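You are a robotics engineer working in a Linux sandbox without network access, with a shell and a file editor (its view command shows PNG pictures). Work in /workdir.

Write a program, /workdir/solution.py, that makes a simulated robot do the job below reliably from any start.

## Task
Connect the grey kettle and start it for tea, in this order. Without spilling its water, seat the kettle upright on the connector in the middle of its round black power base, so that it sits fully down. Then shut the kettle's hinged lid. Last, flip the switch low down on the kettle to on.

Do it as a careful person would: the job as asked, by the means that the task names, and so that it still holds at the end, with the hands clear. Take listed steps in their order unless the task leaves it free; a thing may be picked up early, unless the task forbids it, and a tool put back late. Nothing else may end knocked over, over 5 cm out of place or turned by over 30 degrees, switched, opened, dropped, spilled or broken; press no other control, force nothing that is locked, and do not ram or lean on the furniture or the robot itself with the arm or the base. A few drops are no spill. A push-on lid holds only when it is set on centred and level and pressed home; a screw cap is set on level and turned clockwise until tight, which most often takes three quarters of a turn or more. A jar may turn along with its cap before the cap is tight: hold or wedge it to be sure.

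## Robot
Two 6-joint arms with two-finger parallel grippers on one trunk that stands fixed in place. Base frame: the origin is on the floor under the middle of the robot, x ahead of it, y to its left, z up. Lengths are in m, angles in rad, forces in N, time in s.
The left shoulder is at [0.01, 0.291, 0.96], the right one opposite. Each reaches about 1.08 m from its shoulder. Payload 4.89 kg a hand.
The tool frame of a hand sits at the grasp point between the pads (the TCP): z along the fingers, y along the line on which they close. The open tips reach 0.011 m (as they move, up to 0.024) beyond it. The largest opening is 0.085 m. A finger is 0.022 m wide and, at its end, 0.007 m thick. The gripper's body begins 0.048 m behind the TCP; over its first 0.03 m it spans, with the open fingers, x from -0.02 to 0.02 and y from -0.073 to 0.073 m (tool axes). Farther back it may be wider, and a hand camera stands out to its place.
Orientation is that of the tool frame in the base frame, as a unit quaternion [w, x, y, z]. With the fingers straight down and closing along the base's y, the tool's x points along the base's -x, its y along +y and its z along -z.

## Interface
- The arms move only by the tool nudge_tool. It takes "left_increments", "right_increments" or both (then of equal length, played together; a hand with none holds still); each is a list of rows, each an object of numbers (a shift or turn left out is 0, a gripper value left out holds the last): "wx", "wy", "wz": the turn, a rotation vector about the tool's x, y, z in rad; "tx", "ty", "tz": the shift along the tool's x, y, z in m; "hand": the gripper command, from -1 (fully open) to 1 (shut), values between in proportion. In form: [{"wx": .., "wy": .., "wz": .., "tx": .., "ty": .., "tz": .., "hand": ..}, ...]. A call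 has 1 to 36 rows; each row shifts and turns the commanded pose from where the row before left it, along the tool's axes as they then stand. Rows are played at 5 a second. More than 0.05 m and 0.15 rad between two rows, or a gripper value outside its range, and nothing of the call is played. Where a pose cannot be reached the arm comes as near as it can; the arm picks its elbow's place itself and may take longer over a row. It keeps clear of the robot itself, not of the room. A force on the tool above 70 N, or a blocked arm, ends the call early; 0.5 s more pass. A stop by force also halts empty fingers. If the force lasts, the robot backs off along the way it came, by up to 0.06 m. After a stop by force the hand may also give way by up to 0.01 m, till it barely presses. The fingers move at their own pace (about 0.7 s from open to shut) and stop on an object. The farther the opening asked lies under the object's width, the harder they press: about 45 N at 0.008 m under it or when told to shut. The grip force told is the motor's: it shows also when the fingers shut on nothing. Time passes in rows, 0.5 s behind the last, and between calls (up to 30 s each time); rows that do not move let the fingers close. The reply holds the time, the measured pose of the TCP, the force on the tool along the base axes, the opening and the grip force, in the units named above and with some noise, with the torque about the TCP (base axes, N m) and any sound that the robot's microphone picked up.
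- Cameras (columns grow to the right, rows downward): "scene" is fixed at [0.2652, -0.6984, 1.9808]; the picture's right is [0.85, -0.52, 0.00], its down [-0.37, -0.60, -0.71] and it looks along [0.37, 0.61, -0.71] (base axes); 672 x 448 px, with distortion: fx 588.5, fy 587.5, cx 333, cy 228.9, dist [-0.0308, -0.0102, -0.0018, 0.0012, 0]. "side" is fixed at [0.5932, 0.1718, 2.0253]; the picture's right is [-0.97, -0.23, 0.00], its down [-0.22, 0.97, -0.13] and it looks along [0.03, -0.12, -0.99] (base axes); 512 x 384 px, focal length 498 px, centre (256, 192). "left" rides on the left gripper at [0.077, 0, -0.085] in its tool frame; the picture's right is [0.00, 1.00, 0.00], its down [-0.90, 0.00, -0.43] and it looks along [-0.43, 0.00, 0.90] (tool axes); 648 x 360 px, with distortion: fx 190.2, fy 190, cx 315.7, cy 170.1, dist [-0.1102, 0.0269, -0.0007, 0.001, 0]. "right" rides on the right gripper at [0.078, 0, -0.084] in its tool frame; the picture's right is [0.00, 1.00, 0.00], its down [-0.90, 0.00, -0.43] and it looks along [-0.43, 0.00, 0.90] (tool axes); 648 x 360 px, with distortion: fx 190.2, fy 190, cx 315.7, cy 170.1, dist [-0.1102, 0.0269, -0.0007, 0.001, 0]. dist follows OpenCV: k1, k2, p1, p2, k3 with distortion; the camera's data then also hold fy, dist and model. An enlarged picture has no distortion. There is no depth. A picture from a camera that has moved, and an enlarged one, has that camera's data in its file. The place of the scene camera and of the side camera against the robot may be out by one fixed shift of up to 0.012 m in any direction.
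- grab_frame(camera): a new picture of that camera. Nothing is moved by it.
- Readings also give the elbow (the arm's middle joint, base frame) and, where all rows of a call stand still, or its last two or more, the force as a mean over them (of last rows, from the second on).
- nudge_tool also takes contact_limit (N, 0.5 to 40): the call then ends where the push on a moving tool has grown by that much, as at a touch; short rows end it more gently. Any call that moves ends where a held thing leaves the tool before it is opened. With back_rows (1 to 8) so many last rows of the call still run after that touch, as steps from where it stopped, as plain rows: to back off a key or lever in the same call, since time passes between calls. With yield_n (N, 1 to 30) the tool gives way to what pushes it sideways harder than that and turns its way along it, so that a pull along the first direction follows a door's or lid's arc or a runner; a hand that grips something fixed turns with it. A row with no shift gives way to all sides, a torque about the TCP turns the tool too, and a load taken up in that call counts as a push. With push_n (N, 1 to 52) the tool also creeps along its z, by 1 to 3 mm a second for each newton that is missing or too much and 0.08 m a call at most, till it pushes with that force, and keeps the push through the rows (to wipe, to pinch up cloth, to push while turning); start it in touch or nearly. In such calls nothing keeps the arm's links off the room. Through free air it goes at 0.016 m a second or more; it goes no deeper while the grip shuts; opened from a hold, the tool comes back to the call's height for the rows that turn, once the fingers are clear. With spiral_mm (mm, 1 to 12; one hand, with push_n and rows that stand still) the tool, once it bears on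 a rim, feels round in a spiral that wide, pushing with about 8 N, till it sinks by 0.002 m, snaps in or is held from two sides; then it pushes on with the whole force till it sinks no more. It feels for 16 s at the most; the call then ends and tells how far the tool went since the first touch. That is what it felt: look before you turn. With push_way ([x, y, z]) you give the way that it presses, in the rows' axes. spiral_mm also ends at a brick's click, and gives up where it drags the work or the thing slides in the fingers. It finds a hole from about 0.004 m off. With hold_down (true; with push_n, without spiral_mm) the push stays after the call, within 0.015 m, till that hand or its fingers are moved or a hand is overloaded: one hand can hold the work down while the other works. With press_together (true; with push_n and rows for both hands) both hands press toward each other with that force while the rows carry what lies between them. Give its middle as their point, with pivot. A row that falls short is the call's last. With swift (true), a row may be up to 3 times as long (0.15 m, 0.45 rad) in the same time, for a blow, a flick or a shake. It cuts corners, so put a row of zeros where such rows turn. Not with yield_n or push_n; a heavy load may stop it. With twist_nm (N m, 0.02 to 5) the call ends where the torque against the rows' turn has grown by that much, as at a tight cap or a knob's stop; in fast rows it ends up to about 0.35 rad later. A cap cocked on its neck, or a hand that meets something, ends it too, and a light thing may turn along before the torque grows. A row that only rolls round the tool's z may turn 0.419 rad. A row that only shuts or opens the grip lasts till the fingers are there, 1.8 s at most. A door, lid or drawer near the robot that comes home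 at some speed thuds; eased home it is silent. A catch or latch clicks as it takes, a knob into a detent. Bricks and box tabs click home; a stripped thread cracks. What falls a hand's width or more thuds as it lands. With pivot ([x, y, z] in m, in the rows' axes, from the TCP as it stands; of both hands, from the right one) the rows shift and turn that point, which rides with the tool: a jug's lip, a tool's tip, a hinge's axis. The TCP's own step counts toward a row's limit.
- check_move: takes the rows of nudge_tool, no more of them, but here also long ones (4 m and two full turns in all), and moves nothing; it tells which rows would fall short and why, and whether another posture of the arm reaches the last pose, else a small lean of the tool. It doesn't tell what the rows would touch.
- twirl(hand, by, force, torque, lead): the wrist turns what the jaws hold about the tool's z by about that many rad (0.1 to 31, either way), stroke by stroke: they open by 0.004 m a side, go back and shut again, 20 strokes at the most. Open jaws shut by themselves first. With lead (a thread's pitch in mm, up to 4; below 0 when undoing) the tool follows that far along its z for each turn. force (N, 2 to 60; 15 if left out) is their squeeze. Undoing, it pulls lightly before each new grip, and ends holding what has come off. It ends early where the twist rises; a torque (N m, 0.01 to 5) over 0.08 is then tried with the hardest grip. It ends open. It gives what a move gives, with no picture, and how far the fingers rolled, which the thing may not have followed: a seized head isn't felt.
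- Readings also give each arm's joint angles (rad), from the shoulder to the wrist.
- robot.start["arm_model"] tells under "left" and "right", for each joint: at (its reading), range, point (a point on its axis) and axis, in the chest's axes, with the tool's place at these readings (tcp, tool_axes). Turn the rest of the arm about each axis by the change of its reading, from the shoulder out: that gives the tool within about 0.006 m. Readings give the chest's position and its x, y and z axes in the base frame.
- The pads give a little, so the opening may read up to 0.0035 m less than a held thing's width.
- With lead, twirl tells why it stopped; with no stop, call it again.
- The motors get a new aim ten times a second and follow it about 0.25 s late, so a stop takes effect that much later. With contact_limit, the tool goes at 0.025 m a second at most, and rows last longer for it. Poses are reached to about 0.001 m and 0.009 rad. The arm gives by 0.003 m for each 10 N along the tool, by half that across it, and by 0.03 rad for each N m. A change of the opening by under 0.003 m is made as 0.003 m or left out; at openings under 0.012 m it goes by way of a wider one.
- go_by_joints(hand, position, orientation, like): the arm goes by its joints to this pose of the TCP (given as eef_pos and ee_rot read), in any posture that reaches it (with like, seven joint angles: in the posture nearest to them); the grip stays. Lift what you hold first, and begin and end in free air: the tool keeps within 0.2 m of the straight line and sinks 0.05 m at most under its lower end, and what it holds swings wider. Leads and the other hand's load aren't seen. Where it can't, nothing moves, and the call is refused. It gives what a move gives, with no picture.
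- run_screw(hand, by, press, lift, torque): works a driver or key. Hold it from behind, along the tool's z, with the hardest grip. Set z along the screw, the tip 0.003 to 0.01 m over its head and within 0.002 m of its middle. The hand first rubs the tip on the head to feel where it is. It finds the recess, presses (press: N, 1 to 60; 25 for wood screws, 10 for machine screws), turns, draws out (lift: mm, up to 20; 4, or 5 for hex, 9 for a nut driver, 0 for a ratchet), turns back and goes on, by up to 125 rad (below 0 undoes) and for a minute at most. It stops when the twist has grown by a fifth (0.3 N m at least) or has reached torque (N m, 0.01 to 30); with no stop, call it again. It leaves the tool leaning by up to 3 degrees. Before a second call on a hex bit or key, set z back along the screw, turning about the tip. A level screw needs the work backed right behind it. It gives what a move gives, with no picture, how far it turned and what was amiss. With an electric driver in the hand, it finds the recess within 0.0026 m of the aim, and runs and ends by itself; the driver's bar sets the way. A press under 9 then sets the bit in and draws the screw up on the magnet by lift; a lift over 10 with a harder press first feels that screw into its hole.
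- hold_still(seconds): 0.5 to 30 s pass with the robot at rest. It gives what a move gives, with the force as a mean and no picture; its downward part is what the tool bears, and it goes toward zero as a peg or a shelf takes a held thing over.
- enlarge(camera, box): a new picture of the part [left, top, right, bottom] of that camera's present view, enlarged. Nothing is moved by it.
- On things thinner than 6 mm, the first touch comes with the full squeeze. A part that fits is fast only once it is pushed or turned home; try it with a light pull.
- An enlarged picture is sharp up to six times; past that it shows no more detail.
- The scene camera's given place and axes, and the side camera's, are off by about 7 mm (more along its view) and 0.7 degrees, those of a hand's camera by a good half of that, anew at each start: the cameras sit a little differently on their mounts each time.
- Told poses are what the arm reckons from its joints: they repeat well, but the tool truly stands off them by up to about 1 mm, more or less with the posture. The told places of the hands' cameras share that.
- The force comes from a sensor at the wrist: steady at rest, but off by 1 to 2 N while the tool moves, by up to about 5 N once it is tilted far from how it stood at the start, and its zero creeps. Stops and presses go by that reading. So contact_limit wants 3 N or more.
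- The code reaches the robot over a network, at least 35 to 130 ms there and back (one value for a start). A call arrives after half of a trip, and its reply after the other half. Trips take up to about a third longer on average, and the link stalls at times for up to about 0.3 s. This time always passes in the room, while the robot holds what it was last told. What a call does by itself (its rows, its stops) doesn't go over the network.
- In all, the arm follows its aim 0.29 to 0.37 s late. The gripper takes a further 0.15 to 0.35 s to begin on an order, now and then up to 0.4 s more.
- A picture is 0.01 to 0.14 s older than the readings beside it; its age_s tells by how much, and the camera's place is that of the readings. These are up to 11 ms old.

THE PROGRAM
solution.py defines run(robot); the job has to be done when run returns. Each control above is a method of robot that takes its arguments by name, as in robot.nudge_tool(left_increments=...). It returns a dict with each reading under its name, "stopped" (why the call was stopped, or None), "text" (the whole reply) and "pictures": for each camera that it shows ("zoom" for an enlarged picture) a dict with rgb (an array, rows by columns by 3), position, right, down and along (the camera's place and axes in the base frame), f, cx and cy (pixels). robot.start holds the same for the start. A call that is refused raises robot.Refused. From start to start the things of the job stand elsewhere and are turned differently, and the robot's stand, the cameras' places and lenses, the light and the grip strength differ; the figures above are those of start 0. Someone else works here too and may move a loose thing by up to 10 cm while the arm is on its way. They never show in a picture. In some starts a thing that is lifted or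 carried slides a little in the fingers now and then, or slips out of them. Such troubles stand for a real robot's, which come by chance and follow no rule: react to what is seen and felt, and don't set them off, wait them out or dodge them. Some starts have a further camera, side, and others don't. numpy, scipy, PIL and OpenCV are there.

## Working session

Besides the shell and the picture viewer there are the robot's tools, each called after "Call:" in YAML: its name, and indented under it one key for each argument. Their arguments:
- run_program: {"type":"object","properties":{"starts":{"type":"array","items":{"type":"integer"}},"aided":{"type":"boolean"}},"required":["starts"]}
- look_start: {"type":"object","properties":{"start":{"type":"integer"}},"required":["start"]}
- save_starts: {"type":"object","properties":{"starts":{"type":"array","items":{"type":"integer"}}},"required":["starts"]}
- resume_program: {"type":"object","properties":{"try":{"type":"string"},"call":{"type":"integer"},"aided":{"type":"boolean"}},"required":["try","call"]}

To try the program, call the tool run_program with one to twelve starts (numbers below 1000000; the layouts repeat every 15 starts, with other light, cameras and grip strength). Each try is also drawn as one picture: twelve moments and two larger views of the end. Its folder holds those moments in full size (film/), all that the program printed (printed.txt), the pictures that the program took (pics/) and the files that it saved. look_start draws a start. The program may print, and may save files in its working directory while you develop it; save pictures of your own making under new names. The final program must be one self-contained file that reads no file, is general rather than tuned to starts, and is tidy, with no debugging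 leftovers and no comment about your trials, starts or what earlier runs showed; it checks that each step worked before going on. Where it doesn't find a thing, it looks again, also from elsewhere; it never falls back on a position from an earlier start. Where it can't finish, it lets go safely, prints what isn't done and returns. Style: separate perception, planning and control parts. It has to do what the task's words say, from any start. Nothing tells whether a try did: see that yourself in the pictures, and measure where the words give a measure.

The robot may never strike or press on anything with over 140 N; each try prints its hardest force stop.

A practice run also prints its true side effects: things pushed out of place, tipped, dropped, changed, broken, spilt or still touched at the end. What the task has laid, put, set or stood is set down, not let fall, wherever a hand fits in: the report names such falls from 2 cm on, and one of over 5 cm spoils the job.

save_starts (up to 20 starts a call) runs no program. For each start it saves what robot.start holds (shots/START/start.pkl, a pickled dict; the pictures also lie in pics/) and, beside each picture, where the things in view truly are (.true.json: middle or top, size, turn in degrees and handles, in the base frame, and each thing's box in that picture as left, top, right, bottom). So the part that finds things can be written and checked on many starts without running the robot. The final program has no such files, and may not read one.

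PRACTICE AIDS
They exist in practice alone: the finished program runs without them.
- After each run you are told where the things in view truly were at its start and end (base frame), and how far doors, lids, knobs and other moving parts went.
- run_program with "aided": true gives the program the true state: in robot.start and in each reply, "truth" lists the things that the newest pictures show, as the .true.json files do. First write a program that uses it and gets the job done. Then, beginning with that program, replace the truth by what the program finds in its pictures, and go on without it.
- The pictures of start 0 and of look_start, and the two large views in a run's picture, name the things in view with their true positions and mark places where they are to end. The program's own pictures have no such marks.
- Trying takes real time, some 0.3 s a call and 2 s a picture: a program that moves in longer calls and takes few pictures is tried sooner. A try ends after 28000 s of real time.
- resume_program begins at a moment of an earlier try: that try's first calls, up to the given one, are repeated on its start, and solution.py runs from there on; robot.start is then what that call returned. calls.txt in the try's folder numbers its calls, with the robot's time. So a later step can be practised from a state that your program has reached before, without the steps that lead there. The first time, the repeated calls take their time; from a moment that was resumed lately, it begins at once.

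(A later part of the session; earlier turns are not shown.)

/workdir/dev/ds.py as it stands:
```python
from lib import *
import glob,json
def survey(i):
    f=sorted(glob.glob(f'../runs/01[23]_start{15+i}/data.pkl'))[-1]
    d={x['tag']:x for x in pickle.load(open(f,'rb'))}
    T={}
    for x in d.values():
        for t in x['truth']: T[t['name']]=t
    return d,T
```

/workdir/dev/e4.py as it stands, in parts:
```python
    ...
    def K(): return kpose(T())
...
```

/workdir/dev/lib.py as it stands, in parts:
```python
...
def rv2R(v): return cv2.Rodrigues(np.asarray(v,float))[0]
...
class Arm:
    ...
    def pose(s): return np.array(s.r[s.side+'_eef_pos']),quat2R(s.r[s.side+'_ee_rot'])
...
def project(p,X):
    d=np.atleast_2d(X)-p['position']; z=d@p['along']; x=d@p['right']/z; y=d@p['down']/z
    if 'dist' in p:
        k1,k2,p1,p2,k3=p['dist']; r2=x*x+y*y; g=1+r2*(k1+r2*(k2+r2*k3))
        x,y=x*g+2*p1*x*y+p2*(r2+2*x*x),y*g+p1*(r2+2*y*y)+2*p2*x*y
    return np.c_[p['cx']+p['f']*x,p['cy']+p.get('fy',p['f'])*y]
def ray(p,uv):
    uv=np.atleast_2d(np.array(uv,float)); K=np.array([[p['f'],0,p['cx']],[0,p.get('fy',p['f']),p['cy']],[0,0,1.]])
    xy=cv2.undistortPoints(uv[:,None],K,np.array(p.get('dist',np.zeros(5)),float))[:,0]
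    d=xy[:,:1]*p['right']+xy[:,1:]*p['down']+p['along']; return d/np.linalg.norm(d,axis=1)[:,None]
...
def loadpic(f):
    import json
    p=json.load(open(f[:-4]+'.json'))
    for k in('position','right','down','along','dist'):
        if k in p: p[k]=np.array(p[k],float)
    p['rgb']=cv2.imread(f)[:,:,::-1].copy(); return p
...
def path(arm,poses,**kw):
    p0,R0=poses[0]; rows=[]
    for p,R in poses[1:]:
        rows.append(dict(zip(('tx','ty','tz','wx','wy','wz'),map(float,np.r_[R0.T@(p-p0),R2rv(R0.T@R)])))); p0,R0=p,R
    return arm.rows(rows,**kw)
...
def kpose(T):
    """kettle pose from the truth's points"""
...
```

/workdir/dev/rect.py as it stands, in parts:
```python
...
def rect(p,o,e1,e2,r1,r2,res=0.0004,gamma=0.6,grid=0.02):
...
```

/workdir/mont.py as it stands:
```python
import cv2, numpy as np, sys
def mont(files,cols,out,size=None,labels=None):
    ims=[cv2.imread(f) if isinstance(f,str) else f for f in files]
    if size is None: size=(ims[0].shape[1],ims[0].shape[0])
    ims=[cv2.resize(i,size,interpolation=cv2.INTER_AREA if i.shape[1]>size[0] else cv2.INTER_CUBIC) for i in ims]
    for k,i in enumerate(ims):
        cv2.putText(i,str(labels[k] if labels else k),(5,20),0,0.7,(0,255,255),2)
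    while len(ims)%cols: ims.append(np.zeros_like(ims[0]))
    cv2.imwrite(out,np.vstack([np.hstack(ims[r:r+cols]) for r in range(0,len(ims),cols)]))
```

```bash
cd /workdir; head -62 runs/014_start41/printed.txt | cut -c1-170; grep -i -n "click\|thud" runs/014_start41/printed.txt runs/014_start41/calls.txt | head; tail -3 runs/014_start41/calls.txt | cut -c1-300; python - <<'EOF'
from mont import mont
import pickle,numpy as np,glob
g=lambda p:(255*(p['rgb'][:,:,::-1]/255.)**0.7).astype(np.uint8)
d=pickle.load(open('runs/014_start41/data.pkl','rb'))[3:]
mont([g(x['pic']) for x in d],3,'view/a.png',(648,360),[x['tag'] for x in d])
EOF
```

```text
turned   [0.5180 0.0028 0.9000] y-137.0 nose0.0 side0.0 lid 81.8 sw 0.0 F [-1.6  1.1 -1.2] T [-0.13 -0.25 -0.04] 
in       [0.5180 0.0028 0.9000] y-137.0 nose0.0 side0.0 lid 81.8 sw 0.0 F [ 3.7 -0.9  0.9] T [ 0.15  0.09 -0.18] 
closed   [0.5180 0.0028 0.9000] y-137.0 nose0.0 side0.0 lid 81.8 sw 0.0 F [ 3.9 -4.3  1.3] T [-0.09  0.33 -0.27] 
lift     [0.5114 0.0027 0.9317] y-135.9 nose2.4 side0.7 lid 81.8 sw 0.0 F [  4.4  -1.  -13. ] T [-0.88  1.04 -0.27] 
sag [ 0.0003  0.0008 -0.0029] [-0.0226  0.0249 -0.0004]
hang [0.122  0.0046 0.1282] [ 0.5863 -0.2367 -1.3656]
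level    [0.5080 0.0053 0.9395] y-133.3 nose0.1 side0.4 lid 81.8 sw 0.0 F [  3.6  -0.6 -13.1] T [-0.95  1.02 -0.18] 
lane     [0.4966 0.2306 0.9480] y-133.3 nose0.0 side0.9 lid 81.8 sw 0.0 F [  3.6  -1.1 -13.1] T [-0.95  0.95 -0.15] 
near     [0.6454 0.2169 0.9429] y-138.5 nose0.0 side-0.7 lid 81.8 sw 0.0 F [  4.1  -1.2 -13.1] T [-0.84  1.09 -0.25] 
over     [0.7404 0.2165 0.9428] y-136.2 nose0.0 side-0.4 lid 81.8 sw 0.0 F [  3.5  -0.7 -13.4] T [-0.92  1.01 -0.19] 
aim      [0.7434 0.2194 0.9302] y-135.1 nose0.1 side0.5 lid 81.8 sw 0.0 F [  3.8  -0.8 -12.5] T [-0.86  1.08 -0.21] 
 dn1.0467 [0.7447 0.2200 0.9189] y-134.9 nose0.0 side0.3 lid 81.8 sw 0.0 F [  3.8  -0.8 -12.9] T [-0.9   1.06 -0.21] 
 dn1.0437 [0.7447 0.2203 0.9162] y-134.9 nose-0.2 side0.1 lid 81.8 sw 0.0 F [ 2.2 -2.3 -9.8] T [-0.84  0.9  -0.2 ] 
 dn1.0433 [0.7454 0.2205 0.9163] y-135.5 nose-0.4 side0.2 lid 81.8 sw 0.0 F [ 1.5 -3.5 -0.8] T [-0.8   0.88 -0.18] 
 dn1.0377 [0.7472 0.2232 0.9177] y-134.5 nose-1.3 side0.1 lid 81.8 sw 0.0 F [ 3.9 -0.6  1. ] T [ 0.15  0.08 -0.23] 
aim      [0.7397 0.2287 0.9311] y-135.6 nose-0.3 side0.0 lid 81.8 sw 0.0 F [  4.1  -1.4 -12.9] T [-0.87  1.08 -0.2 ] 
 dn1.0437 [0.7403 0.2286 0.9201] y-136.0 nose-0.6 side0.1 lid 81.8 sw 0.0 F [  2.3  -3.  -10.6] T [-0.74  1.03 -0.16] 
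 dn1.0415 [0.7407 0.2288 0.9196] y-135.8 nose-1.3 side0.3 lid 81.8 sw 0.0 F [ 0.1 -6.4 -5.9] T [-0.46  0.83 -0.24] 
 dn1.0397 [0.7408 0.2299 0.9184] y-135.8 nose-2.0 side0.6 lid 81.9 sw 0.0 F [-2.3 -8.3 -0.7] T [-0.29  0.63 -0.21] 
 dn1.0340 [0.7446 0.2315 0.9192] y-136.5 nose-2.7 side0.7 lid 82.0 sw 0.0 F [ 3.8 -1.   0.8] T [ 0.15  0.06 -0.19] 
aim      [0.7233 0.2200 0.9297] y-135.2 nose0.1 side0.8 lid 81.9 sw 0.0 F [  4.4  -0.5 -12.7] T [-0.85  1.11 -0.28] 
STOP stopped in row 1 (left hand): the held thing left the tool; the commanded pose is now the measured one
 dn1.0443 [0.7351 0.2117 0.9179] y-141.4 nose-0.5 side0.5 lid 81.9 sw 0.0 F [ 6.8  0.6 -9. ] T [-0.43  0.63 -0.21] 
STOP stopped in row 1 (left hand): the held thing left the tool; the commanded pose is now the measured one
 dn1.0416 [0.7356 0.2138 0.9161] y-140.3 nose-0.1 side0.1 lid 81.9 sw 0.0 F [ 4.6  1.8 -3.9] T [-0.23  0.24 -0.11] 
 dn1.0405 [0.7354 0.2141 0.9162] y-140.1 nose-0.2 side0.1 lid 81.9 sw 0.0 F [3.9 1.6 3.6] T [ 0.05  0.17 -0.1 ] 
 dn1.0371 [0.7347 0.2144 0.9160] y-139.8 nose-0.1 side0.2 lid 81.9 sw 0.0 F [5.1 0.7 5.2] T [ 0.02  0.25 -0.18] 
aim      [0.7382 0.2173 0.9290] y-135.8 nose0.4 side0.6 lid 81.9 sw 0.0 F [  3.4  -0.7 -13. ] T [-0.9   1.05 -0.15] 
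 dn1.0436 [0.7382 0.2189 0.9181] y-135.5 nose0.3 side0.5 lid 81.9 sw 0.0 F [  3.7  -0.7 -12.7] T [-0.88  1.08 -0.18] 
 dn1.0407 [0.7395 0.2183 0.9161] y-135.8 nose-0.1 side0.0 lid 81.8 sw 0.0 F [ 3.7 -1.2 -7.3] T [-0.73  0.84 -0.16] 
 dn1.0403 [0.7399 0.2190 0.9165] y-135.5 nose-0.7 side-0.0 lid 81.8 sw 0.0 F [ 0.8 -4.2  4.8] T [-0.66  0.79 -0.15] 
 dn1.0348 [0.7408 0.2195 0.9166] y-136.6 nose-0.5 side0.5 lid 81.9 sw 0.0 F [ 3.7 -0.6  0.9] T [-0.41  0.54 -0.15] 
STOP stopped in row 5 (left hand): the held thing left the tool; the commanded pose is now the measured one
free     [0.7394 0.2192 0.9160] y-135.1 nose0.0 side-0.0 lid 81.8 sw 0.0 F [ 3.9 -0.8  0.5] T [ 0.12  0.05 -0.19] 
out      [0.7394 0.2192 0.9160] y-135.1 nose0.0 side-0.0 lid 81.8 sw 0.0 F [ 3.8 -0.7  0.7] T [ 0.15  0.09 -0.22] 
seated   [0.7394 0.2192 0.9160] y-135.1 nose0.0 side-0.0 lid 81.8 sw 0.0 F [-0.6  0.5 -0.4] T [-0.04 -0.14  0.1 ] 
lid0.07  [0.7394 0.2192 0.9160] y-135.1 nose0.0 side-0.0 lid 81.8 sw 0.0 F [-0.5  0.7 -0.5] T [-0.06 -0.15  0.07] 
lid0.05  [0.7394 0.2192 0.9160] y-135.1 nose0.0 side-0.0 lid 80.0 sw 0.0 F [-1.4  0.3 -0.5] T [-0.03 -0.25  0.11] 
lid0.04  [0.7394 0.2192 0.9160] y-135.1 nose0.0 side-0.0 lid 45.5 sw 0.0 F [-1.3  0.5 -0.7] T [-0.05 -0.24  0.09] 
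lid0.03  [0.7394 0.2192 0.9160] y-135.1 nose0.0 side-0.0 lid 2.9 sw 0.0 F [-0.6  0.  -0.7] T [ 0.   -0.19  0.15] 
lid0.02  [0.7394 0.2192 0.9160] y-135.1 nose0.0 side-0.0 lid 2.9 sw 0.0 F [-0.8  0.7 -0.7] T [-0.07 -0.19  0.08] 
 p1.1694 [0.7394 0.2192 0.9160] y-135.1 nose0.0 side-0.0 lid 2.5 sw 0.0 F [0.6 1.5 3.7] T [-0.08 -0.19  0.04] 
 p1.1685 [0.7394 0.2192 0.9160] y-135.1 nose0.0 side-0.0 lid 2.1 sw 0.0 F [1.4 1.6 7.1] T [-0.06 -0.24  0.05] 
 p1.1681 [0.7394 0.2192 0.9160] y-135.1 nose0.0 side-0.0 lid 1.9 sw 0.0 F [1.6 1.5 9. ] T [-0.06 -0.28  0.06] 
 p1.1663 [0.7394 0.2192 0.9160] y-135.1 nose0.0 side-0.0 lid 0.2 sw 0.0 F [3.1 1.9 9.5] T [ 0.01 -0.3   0.14] 
 p1.1659 [0.7394 0.2192 0.9160] y-135.1 nose0.0 side-0.0 lid -0.0 sw 0.0 F [ 2.3  3.2 11.1] T [ 0.04 -0.31  0.14] 
 p1.1658 [0.7394 0.2192 0.9160] y-135.1 nose0.0 side-0.0 lid -0.0 sw 0.0 F [ 2.9  3.1 15.3] T [ 0.04 -0.34  0.16] 
 p1.1655 [0.7387 0.2194 0.9158] y-134.9 nose0.2 side0.1 lid -0.0 sw 0.0 F [ 2.8  2.8 18.4] T [ 0.06 -0.44  0.21] 
 p1.1653 [0.7387 0.2194 0.9158] y-134.9 nose0.2 side0.1 lid -0.0 sw 0.0 F [ 4.   2.9 21.9] T [ 0.04 -0.5   0.2 ] 
 p1.1652 [0.7387 0.2194 0.9158] y-134.9 nose0.2 side0.1 lid -0.0 sw 0.0 F [ 4.8  2.7 25.5] T [ 0.06 -0.63  0.21] 
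lid      [0.7387 0.2194 0.9158] y-134.9 nose0.2 side0.1 lid -0.0 sw 0.0 F [-0.7  0.8 -1. ] T [-0.05 -0.22  0.06] 
 s0.9735 [0.7387 0.2194 0.9158] y-134.9 nose0.2 side0.1 lid -0.0 sw 0.0 F [0.3 0.2 0.2] T [0.01 0.02 0.08] 
 s0.9714 [0.7387 0.2194 0.9158] y-134.9 nose0.2 side0.1 lid -0.0 sw 0.0 F [ 0.4 -0.4  0.4] T [0.08 0.05 0.11] 
 s0.9693 [0.7387 0.2194 0.9158] y-134.9 nose0.2 side0.1 lid -0.0 sw 0.0 F [ 0.3 -0.2  0.5] T [0.08 0.05 0.11] 
 s0.9676 [0.7387 0.2194 0.9158] y-134.9 nose0.2 side0.1 lid -0.0 sw 0.0 F [ 0.1 -0.2  0.3] T [0.06 0.02 0.11] 
 s0.9672 [0.7387 0.2194 0.9158] y-134.9 nose0.2 side0.1 lid -0.0 sw 0.4 F [-0.2 -0.5  3.7] T [ 0.1  -0.04  0.14] 
 s0.9666 [0.7387 0.2194 0.9158] y-134.9 nose0.2 side0.1 lid -0.0 sw 0.9 F [-0.1  0.   6.8] T [ 0.07 -0.01  0.11] 
 s0.9614 [0.7387 0.2194 0.9158] y-134.9 nose0.2 side0.1 lid -0.0 sw 14.0 F [0.5 0.  0.4] T [0.03 0.06 0.09] 
 s0.9595 [0.7387 0.2194 0.9158] y-134.9 nose0.2 side0.1 lid -0.0 sw 14.0 F [0.4 0.3 0. ] T [-0.02  0.03  0.06] 
 s0.9578 [0.7387 0.2194 0.9158] y-134.9 nose0.2 side0.1 lid -0.0 sw 14.0 F [0.6 0.2 0.4] T [0.01 0.07 0.07] 
 s0.9571 [0.7387 0.2194 0.9158] y-134.9 nose0.2 side0.1 lid -0.0 sw 14.0 F [0.2 0.2 3.3] T [-0.01  0.04  0.06] 
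on       [0.7387 0.2194 0.9158] y-134.9 nose0.2 side0.1 lid -0.0 sw 14.0 F [ 0.5  0.  -0.2] T [0.02 0.03 0.05] 
110 140.7 s nudge_tool
111 142.2 s nudge_tool
112 142.2 s enlarge
```

View /workdir/view/a.png

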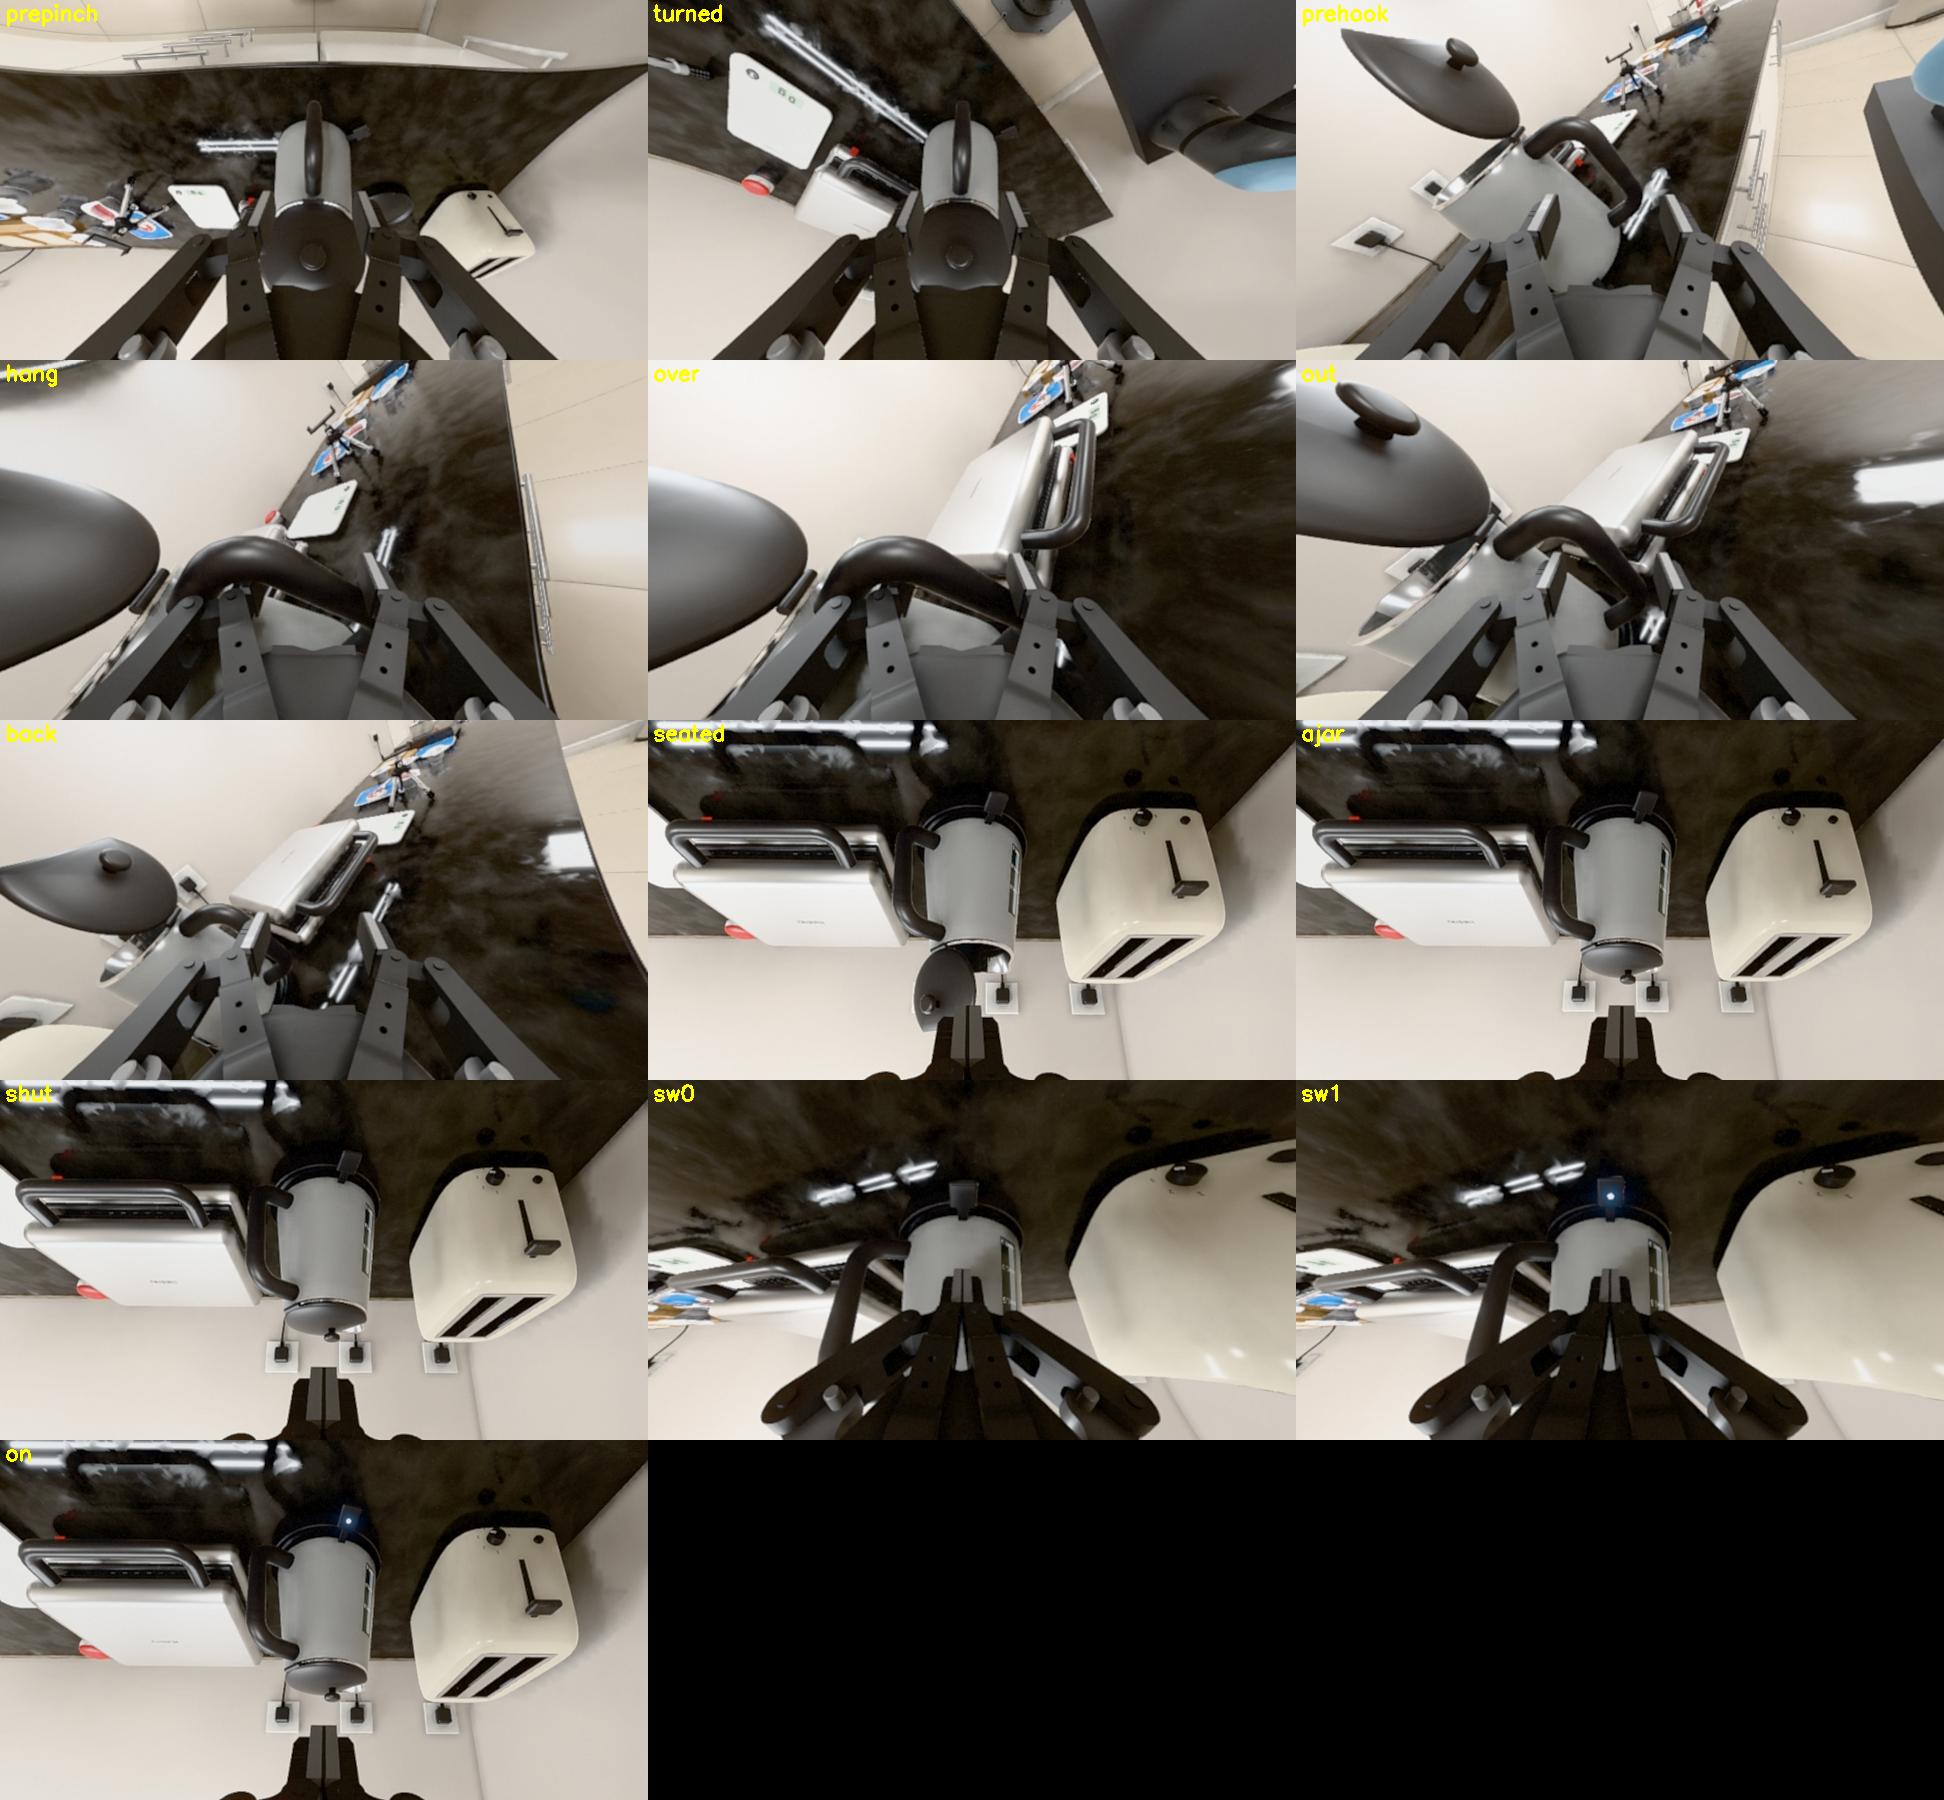

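```bash
cd /workdir/dev; cat > cal.py <<'EOF'
from ds import *
from scipy.optimize import least_squares
def corrected(p,pose,d):
    q=dict(p); R=pose[1]; D=rv2R(R@d[3:6]); q['position']=p['position']+R@d[:3]
    for k in('right','down','along'): q[k]=D@p[k]
    return q
def top(p,xs,ys,z):
    X=np.stack(np.broadcast_arrays(xs[None,:],ys[:,None],z),-1).reshape(-1,3)
    uv=project(p,X).reshape(len(ys),len(xs),2).astype(np.float32)-0.5
    g=p['rgb'].astype(np.float32).mean(2); im=cv2.remap(g,uv[...,0],uv[...,1],cv2.INTER_CUBIC)
    H,W=g.shape; ok=(uv[...,0]>2)&(uv[...,0]<W-3)&(uv[...,1]>2)&(uv[...,1]<H-3)&(((X-p['position'])@p['along']).reshape(im.shape)>0.05)
    return im,ok
def onz(p,uv,z):
    d=ray(p,uv); return p['position']+d*((z-p['position'][2])/d[:,2])[:,None]
def calibrate(views,z0=0.9,res=0.002,verbose=False):
    xs=np.arange(0.3,1.2,res); ys=np.arange(-0.45,0.65,res); d=np.zeros(7)
    for it in range(2):
        P=[corrected(v['pic'],v['pose'],d) for v in views]; ims=[];oks=[]
        for p in P:
            im,ok=top(p,xs,ys,z0+d[6]); ok&=im<70; im=np.log(np.clip(im,0,70)+10)
            ims.append(cv2.GaussianBlur(im,(0,0),1.2)-cv2.GaussianBlur(im,(0,0),6)); oks.append(ok)
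        M=[]; h=20; s=9 if it==0 else 4
        for a in range(len(P)):
            for b in range(a+1,len(P)):
                ok=cv2.erode((oks[a]&oks[b]).astype(np.uint8),np.ones((2*h+1,2*h+1)),borderValue=0); pa=[];pb=[]
                for i in range(h+s,len(ys)-h-s,15):
                    for j in range(h+s,len(xs)-h-s,15):
                        if not ok[i,j]: continue
                        c=cv2.matchTemplate(ims[b][i-h-s:i+h+s+1,j-h-s:j+h+s+1],ims[a][i-h:i+h+1,j-h:j+h+1],cv2.TM_CCOEFF_NORMED)
                        u,v=np.unravel_index(c.argmax(),c.shape)
                        if c[u,v]<0.55 or min(u,v)==0 or max(u,v)==2*s: continue
                        f=lambda l,m,r:0.5*(l-r)/(l-2*m+r)
                        pa.append([xs[j],ys[i],z0+d[6]]); pb.append([xs[j]+res*(v-s+f(*c[u,v-1:v+2])),ys[i]+res*(u-s+f(*c[u-1:u+2,v])),z0+d[6]])
                if len(pa): M.append((a,b,project(P[a],pa),project(P[b],pb)))
        def f(d):
            P=[corrected(v['pic'],v['pose'],d) for v in views]
            return np.concatenate([((onz(P[a],ua,z0+d[6])-onz(P[b],ub,z0+d[6]))[:,:2]/0.001).ravel() for a,b,ua,ub in M]+[d/np.array([.004]*3+[.007]*3+[.01])])
        r=least_squares(f,d,loss='soft_l1',f_scale=0.7,x_scale=0.005); d=r.x
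    if verbose: print([(a,b,len(u)) for a,b,u,_ in M])
    sd=np.sqrt(np.diag(np.linalg.inv(r.jac.T@r.jac)))
    return d,sd,np.median(np.abs(r.fun)),len(r.fun)//2
if __name__=='__main__':
    import sys,time
    for i in range(15):
        D,T=survey(i); t=time.time()
        for tags in (['Az','Bz','Cz','Dz','Ez'],['A','B','C','D','E']):
            d,sd,m,n=calibrate([D[k] for k in tags],verbose=i==0); print(i,(d*1e3).round(1),(sd*1e3).round(1),round(m,2),n,round(time.time()-t,1))
EOF
python cal.py
```

```text
[(0, 1, 124), (0, 2, 159), (0, 3, 70), (0, 4, 96), (1, 2, 85), (1, 3, 52), (1, 4, 85), (2, 3, 59), (2, 4, 91), (3, 4, 67)]
0 [ 2.9  1.1  5.  -5.9  5.1  5.8 -2.2] [0.1 0.2 0.2 0.2 0.2 0.2 0.3] 0.51 891 0.8
[(0, 1, 132), (0, 2, 160), (0, 3, 75), (0, 4, 102), (1, 2, 86), (1, 3, 62), (1, 4, 92), (2, 3, 68), (2, 4, 96), (3, 4, 68)]
0 [ 3.   1.2  5.8 -6.1  4.5  5.3 -2.2] [0.2 0.2 0.2 0.3 0.3 0.2 0.3] 0.61 944 1.6
1 [-5.7 -2.3  2.2  0.6 -5.   3.2 -0.9] [0.2 0.3 0.3 0.4 0.3 0.3 0.4] 0.63 503 0.5
1 [-6.2 -2.3  4.  -0.2 -4.1  2.9 -2.7] [0.2 0.3 0.3 0.5 0.4 0.3 0.5] 1.05 517 1.2
2 [ -0.8  -0.5   1.7  -0.4 -11.6  -8.8  -0.5] [0.2 0.2 0.3 0.3 0.3 0.3 0.4] 0.6 387 0.4
2 [ -0.5  -0.3   1.   -0.5 -13.   -8.4   1. ] [0.2 0.2 0.3 0.3 0.3 0.3 0.5] 0.82 409 1.0
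3 [ 4.   0.5 -0.3 -6.2  0.6  5.3  1. ] [0.2 0.2 0.3 0.3 0.3 0.2 0.4] 0.57 512 0.5
3 [ 4.1 -0.8 -0.  -8.6 -1.3  3.9  2.3] [0.2 0.3 0.3 0.3 0.4 0.3 0.4] 1.0 539 1.1
4 [ 4.3 -3.4 -3.7  3.7  0.1  0.5  0.7] [0.2 0.2 0.3 0.3 0.3 0.3 0.4] 0.56 492 0.6
4 [ 4.7 -3.6 -2.6  2.5 -0.3  1.2 -0.9] [0.2 0.2 0.3 0.3 0.3 0.3 0.4] 0.84 502 1.2
5 [-0.8 -2.8  7.8  4.2 -3.9 -5.5 -0.5] [0.3 0.4 0.3 0.5 0.4 0.4 0.5] 0.8 376 0.5
5 [ 0.1 -2.1  7.2  4.7 -5.9 -6.7  0.1] [0.3 0.3 0.3 0.4 0.4 0.3 0.5] 1.06 443 1.1
6 [ 3.9  0.1 -1.4  1.8  1.7 -2.8 -1.9] [0.2 0.2 0.2 0.2 0.3 0.2 0.3] 0.62 698 0.7
6 [ 3.2  0.9 -2.3  2.5  1.6 -2.1 -0.1] [0.2 0.2 0.2 0.3 0.3 0.2 0.4] 0.88 656 1.5
7 [ 0.6  0.5  6.8 -4.5  4.6 -5.  -1.4] [0.3 0.3 0.3 0.5 0.5 0.3 0.5] 0.56 455 0.6
7 [ 0.6 -0.4  7.6 -6.2  4.6 -5.6 -2.3] [0.3 0.3 0.3 0.5 0.5 0.3 0.5] 0.95 491 1.3
8 [ 9.4 -2.3 -6.   2.7  5.7 -0.1 -3.2] [0.2 0.2 0.2 0.3 0.3 0.2 0.3] 0.54 871 0.8
8 [ 9.3 -2.  -5.5  3.1  6.6 -0.2 -4.2] [0.2 0.3 0.2 0.4 0.4 0.2 0.3] 0.84 859 1.7
9 [ 2.3 -1.9  2.1 -0.3  0.4 -8.9 -2.7] [0.3 0.2 0.3 0.3 0.5 0.3 0.4] 0.75 486 0.6
9 [ 2.  -1.   1.2  0.7  0.9 -8.8 -2.7] [0.2 0.2 0.2 0.3 0.4 0.3 0.4] 0.87 551 1.3
10 [ 2.8 -0.6 -0.2 -5.4  3.2 -2.4 -0.1] [0.2 0.2 0.2 0.4 0.3 0.3 0.3] 0.41 578 0.5
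10 [ 2.8 -0.4 -0.1 -5.6  3.4 -2.5 -0.7] [0.2 0.2 0.2 0.4 0.3 0.3 0.3] 0.48 634 1.1
11 [ 0.  -2.5 -6.9 -1.5  2.7 -2.   0.3] [0.2 0.2 0.2 0.3 0.2 0.2 0.3] 0.55 719 0.6
11 [ 0.  -2.3 -7.2 -1.5  2.3 -2.   0.6] [0.2 0.2 0.2 0.3 0.3 0.2 0.3] 0.82 743 1.3
12 [ 1.6  1.8  1.6 -2.7 -1.3  3.6 -0.8] [0.3 0.3 0.3 0.4 0.4 0.3 0.4] 0.45 360 0.6
12 [ 0.6  1.7  1.5 -3.4 -0.6  4.3  0. ] [0.3 0.3 0.3 0.5 0.4 0.3 0.4] 0.64 400 1.3
13 [ 5.2  0.6  0.4 -0.3  6.8 -6.5  0. ] [0.2 0.2 0.2 0.3 0.2 0.2 0.3] 0.53 844 0.9
13 [ 4.5  0.8  0.3 -0.4  7.3 -6.8  0.6] [0.2 0.2 0.2 0.3 0.3 0.3 0.3] 0.75 704 1.8
14 [ 1.3 -4.5  4.2 -9.4 -5.6  1.   1.3] [0.2 0.2 0.3 0.3 0.3 0.3 0.4] 0.66 476 0.6
14 [ 0.6 -3.8  3.8 -8.7 -5.4  0.8  1.7] [0.2 0.3 0.3 0.3 0.3 0.3 0.4] 0.92 484 1.1
```

```bash
cd /workdir/dev; sed -i 's/np.array(\[.004\]\*3+\[.007\]\*3+\[.01\])/np.array([.004]*3+[.007]*3+[.00002])/' cal.py; python - <<'EOF'
from cal import *
import sys; sys.path.append('..')
from mont import mont
C={};ims=[]
for i in range(15):
    D,T=survey(i); d=calibrate([D[k] for k in ['Az','Bz','Cz','Dz','Ez']])[0]; C[i]=d
    if 'Db' in D and i in(0,3,5,7,8,12):
        p=corrected(D['Db']['pic'],D['Db']['pose'],d); B=T['kettle base']['centre']
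        a=np.linspace(-np.pi,np.pi,720); r=np.arange(0.06,0.11,0.0002)
        X=np.stack(np.broadcast_arrays(B[0]+r[:,None]*np.cos(a),B[1]+r[:,None]*np.sin(a),0.923),-1)
        uv=project(p,X.reshape(-1,3)).reshape(len(r),len(a),2).astype(np.float32)-0.5
        im=cv2.remap(p['rgb'][:,:,::-1],uv[...,0],uv[...,1],cv2.INTER_CUBIC); im=np.clip(255*(im/90.)**0.7,0,255).astype(np.uint8)
        for k in range(0,250,50): im[k,::6]=(0,255,0)
        ims+=[im,cv2.resize(np.clip(255*(p['rgb'][:,74:574,::-1]/90.)**0.7,0,255).astype(np.uint8),(348,250))]
pickle.dump(C,open('calib.pkl','wb'))
rows=[np.hstack(ims[k:k+2]) for k in range(0,12,2)]
cv2.imwrite('../view/a.png',np.vstack(rows))
EOF
```

```text
(no output)
```

View /workdir/view/a.png

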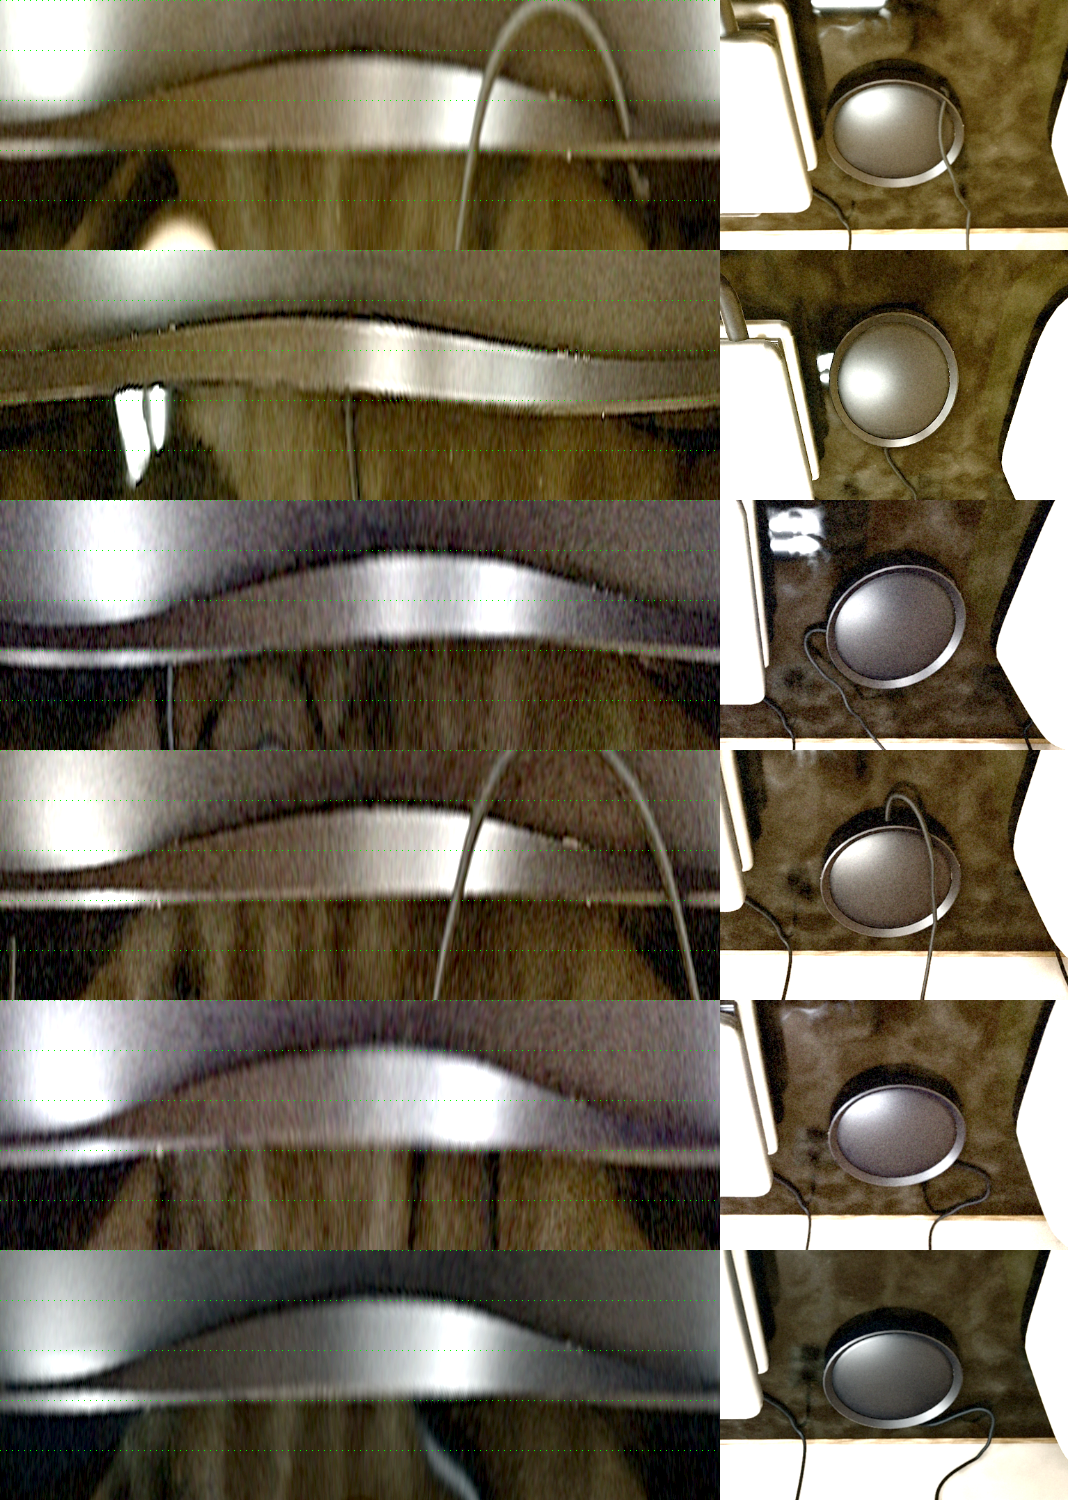

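```bash
cd /workdir/dev; cat > base.py <<'EOF'
from cal import *
from scipy.optimize import minimize
from scipy.ndimage import map_coordinates
def logim(p,s=1.0): return cv2.GaussianBlur(np.log(p['rgb'].astype(np.float32).mean(2)+8),(0,0),s)
def samp(im,uv): return map_coordinates(im,[uv[:,1]-0.5,uv[:,0]-0.5],order=1,mode='nearest')
A=np.linspace(0,2*np.pi,240,endpoint=False); U=np.c_[np.cos(A),np.sin(A),0*A]
def ringscore(p,im,c,w=0.0012):
    c=np.r_[c,0.923]; s=lambda r,dz=0:samp(im,project(p,c+r*U+[0,0,dz]))
    return np.tanh((s(0.0895-w)-s(0.0895+w))/0.25).mean()
def refine(p,c):
    im=logim(p,0.8)
    for w in(0.004,0.0015):
        r=minimize(lambda c:-ringscore(p,im,c,w),c,method='Nelder-Mead',options=dict(initial_simplex=c+np.array([[0,0],[.003,0],[0,.003]]),xatol=1e-4,fatol=1e-4)); c=r.x
    return c,-r.fun
if __name__=='__main__':
    C=pickle.load(open('calib.pkl','rb'))
    for i in range(15):
        D,T=survey(i); B=np.array(T['kettle base']['centre'][:2]); o=[]
        for k in('Db','Dz','Ez','Bz','Az'):
            if k not in D: o.append(' '*18); continue
            c,s=refine(corrected(D[k]['pic'],D[k]['pose'],C[i]),B); o.append(f"{k} {(c-B)[0]*1e3:4.1f} {(c-B)[1]*1e3:4.1f} {s:.2f}")
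        print(f'{i:2d}',' | '.join(o),D['Dz']['pic'].get('age_s'))
EOF
python base.py; python -c "
from ds import *
D,T=survey(3); print({k:v for k,v in D['Db']['pic'].items() if k!='rgb'}); print({k:v for k,v in D['D']['pic'].items() if k!='rgb'}); print(D['D']['pose'])"
```

```text
 0 Db -0.7  0.3 0.92 | Dz -1.7  1.0 0.74 | Ez -2.2  0.8 0.83 | Bz -2.4  1.5 0.76 | Az -1.0  0.9 0.51 0.102
 1 Db -1.0 -0.8 0.95 | Dz -2.2 -0.9 0.85 | Ez -1.9 -1.1 0.89 | Bz -1.8  0.2 0.83 | Az -1.4 -2.5 0.67 0.093
 2 Db -0.8  1.2 0.90 | Dz -1.3  1.0 0.80 | Ez -1.0  0.2 0.87 | Bz -1.6  1.2 0.79 | Az  4.2  0.0 0.24 0.1
 3 Db -1.6  3.5 0.82 | Dz -2.1  3.1 0.77 | Ez -2.3  3.9 0.89 | Bz -2.2  2.6 0.87 | Az  0.6  5.3 0.46 0.099
 4 Db -1.1 -0.6 0.94 | Dz -1.9 -0.7 0.79 | Ez -2.1 -0.7 0.80 | Bz -2.1 -0.1 0.81 | Az -1.9 -1.1 0.62 0.09
 5 Db -3.1 -2.5 0.98 | Dz  2.0  3.9 0.39 | Ez -3.6 -1.6 0.94 | Bz -3.4 -0.8 0.88 | Az -4.3 -1.3 0.66 0.023
 6 Db -1.7 -1.6 0.96 | Dz -1.9 -1.8 0.87 | Ez -1.9 -1.3 0.61 | Bz -2.6 -0.4 0.79 | Az -2.5 -1.8 0.61 0.036
 7 Db -1.2 -0.7 0.91 | Dz -2.5 -0.9 0.73 | Ez -2.3 -0.7 0.84 | Bz -2.9  0.1 0.77 | Az -1.3 -1.8 0.60 0.029
 8 Db -2.5 -0.1 0.91 | Dz -3.3 -0.8 0.68 | Ez -3.3 -1.5 0.79 | Bz -3.2 -0.8 0.73 | Az -3.9 -1.5 0.44 0.112
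 9 Db  2.1 -1.5 0.98 | Dz  1.8 -1.6 0.86 | Ez  2.2 -2.5 0.71 | Bz  1.0 -1.9 0.79 | Az  1.3 -2.6 0.50 0.03
10 Db  0.1 -0.6 0.91 | Dz -0.9 -1.0 0.82 | Ez -0.9 -1.0 0.85 | Bz -1.3 -0.8 0.81 | Az  2.5 -1.8 0.36 0.028
11 Db -2.1 -0.8 0.83 | Dz -1.3 -1.5 0.79 | Ez -1.5 -0.3 0.80 | Bz -2.1 -0.7 0.80 | Az -2.3 -1.3 0.74 0.025
12 Db -1.5 -0.9 0.94 | Dz -3.0 -1.5 0.73 | Ez -2.3 -0.8 0.84 | Bz -2.4 -0.3 0.80 | Az  1.6 -4.0 0.19 0.021
13 Db -0.1  0.0 0.84 | Dz -0.4  0.1 0.74 | Ez -0.5  0.3 0.84 | Bz -0.9  0.2 0.75 | Az  1.2 -1.1 0.58 0.046
14 Db -0.8 -0.4 0.93 | Dz -1.5 -0.7 0.78 | Ez -1.5 -0.1 0.78 | Bz -1.7  0.3 0.75 | Az -3.3 -0.3 0.53 0.023
{'position': array([0.5751, 0.2006, 1.3828]), 'right': array([-0.0008,  1.    ,  0.0027]), 'down': array([ 0.6389, -0.0016,  0.7692]), 'along': array([ 0.7692,  0.0023, -0.6389]), 'f': 454.2, 'cx': 314.5, 'cy': 433.6, 'age_s': 0.099}
{'position': array([0.5757, 0.201 , 1.3823]), 'right': array([-0.0003,  1.    ,  0.0018]), 'down': array([ 0.6404, -0.0012,  0.7681]), 'along': array([ 0.7681,  0.0015, -0.6404]), 'f': 190.2, 'cx': 315.7, 'cy': 170.1, 'fy': 190.0, 'dist': array([-0.1102,  0.0269, -0.0007,  0.001 ,  0.    ]), 'model': 'radial', 'age_s': 0.11}
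(array([0.6797, 0.1999, 1.3388]), array([[-0.9084,  0.    ,  0.418 ],
       [ 0.    ,  1.    ,  0.    ],
       [-0.418 ,  0.    , -0.9084]]))
```

```bash
cd /workdir/dev; python - <<'EOF'
from cal import *
from rect import rect
d={x['tag']:x for x in pickle.load(open('../runs/014_start41/data.pkl','rb'))}
c,sd,m,n=calibrate([d[k] for k in('D','A','prepinch','turned','seated','prehook')],verbose=True); print(c*1e3,sd*1e3,m)
ims=[]
for k in('prehook','back','seated'):
    p=corrected(d[k]['pic'],d[k]['pose'],c); K=kpose(d[k]['truth'])
    ims.append(rect(p,K[0],K[1][:,0],K[1][:,2],(-0.1,0.16),(-0.02,0.34),gamma=0.55))
a=np.radians(179); e=np.array([np.cos(a),np.sin(a),0]); o=np.array([0.484,0.008,0.9])-0.0315*e
ims2=[rect(loadpic(f'../runs/003_start11/pics/{n}_zoom.png'),o,e,[0,0,1],(-0.1,0.16),(-0.02,0.34)) for n in('018','019','012')]
cv2.imwrite('../view/a.png',np.vstack([np.hstack(ims),np.hstack(ims2)]))
EOF
```

```text
[(0, 1, 45), (0, 2, 1), (0, 4, 5), (1, 2, 152), (1, 3, 63), (1, 4, 12), (1, 5, 22), (2, 3, 60), (2, 4, 8), (2, 5, 24), (3, 4, 2)]
[  2.4867  -1.2881  -7.4522  -1.5963  -0.0063 -10.5083   0.0111] [0.2197 0.3061 0.2216 0.4832 0.2659 0.4329 0.0284] 0.4890442797824135
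```

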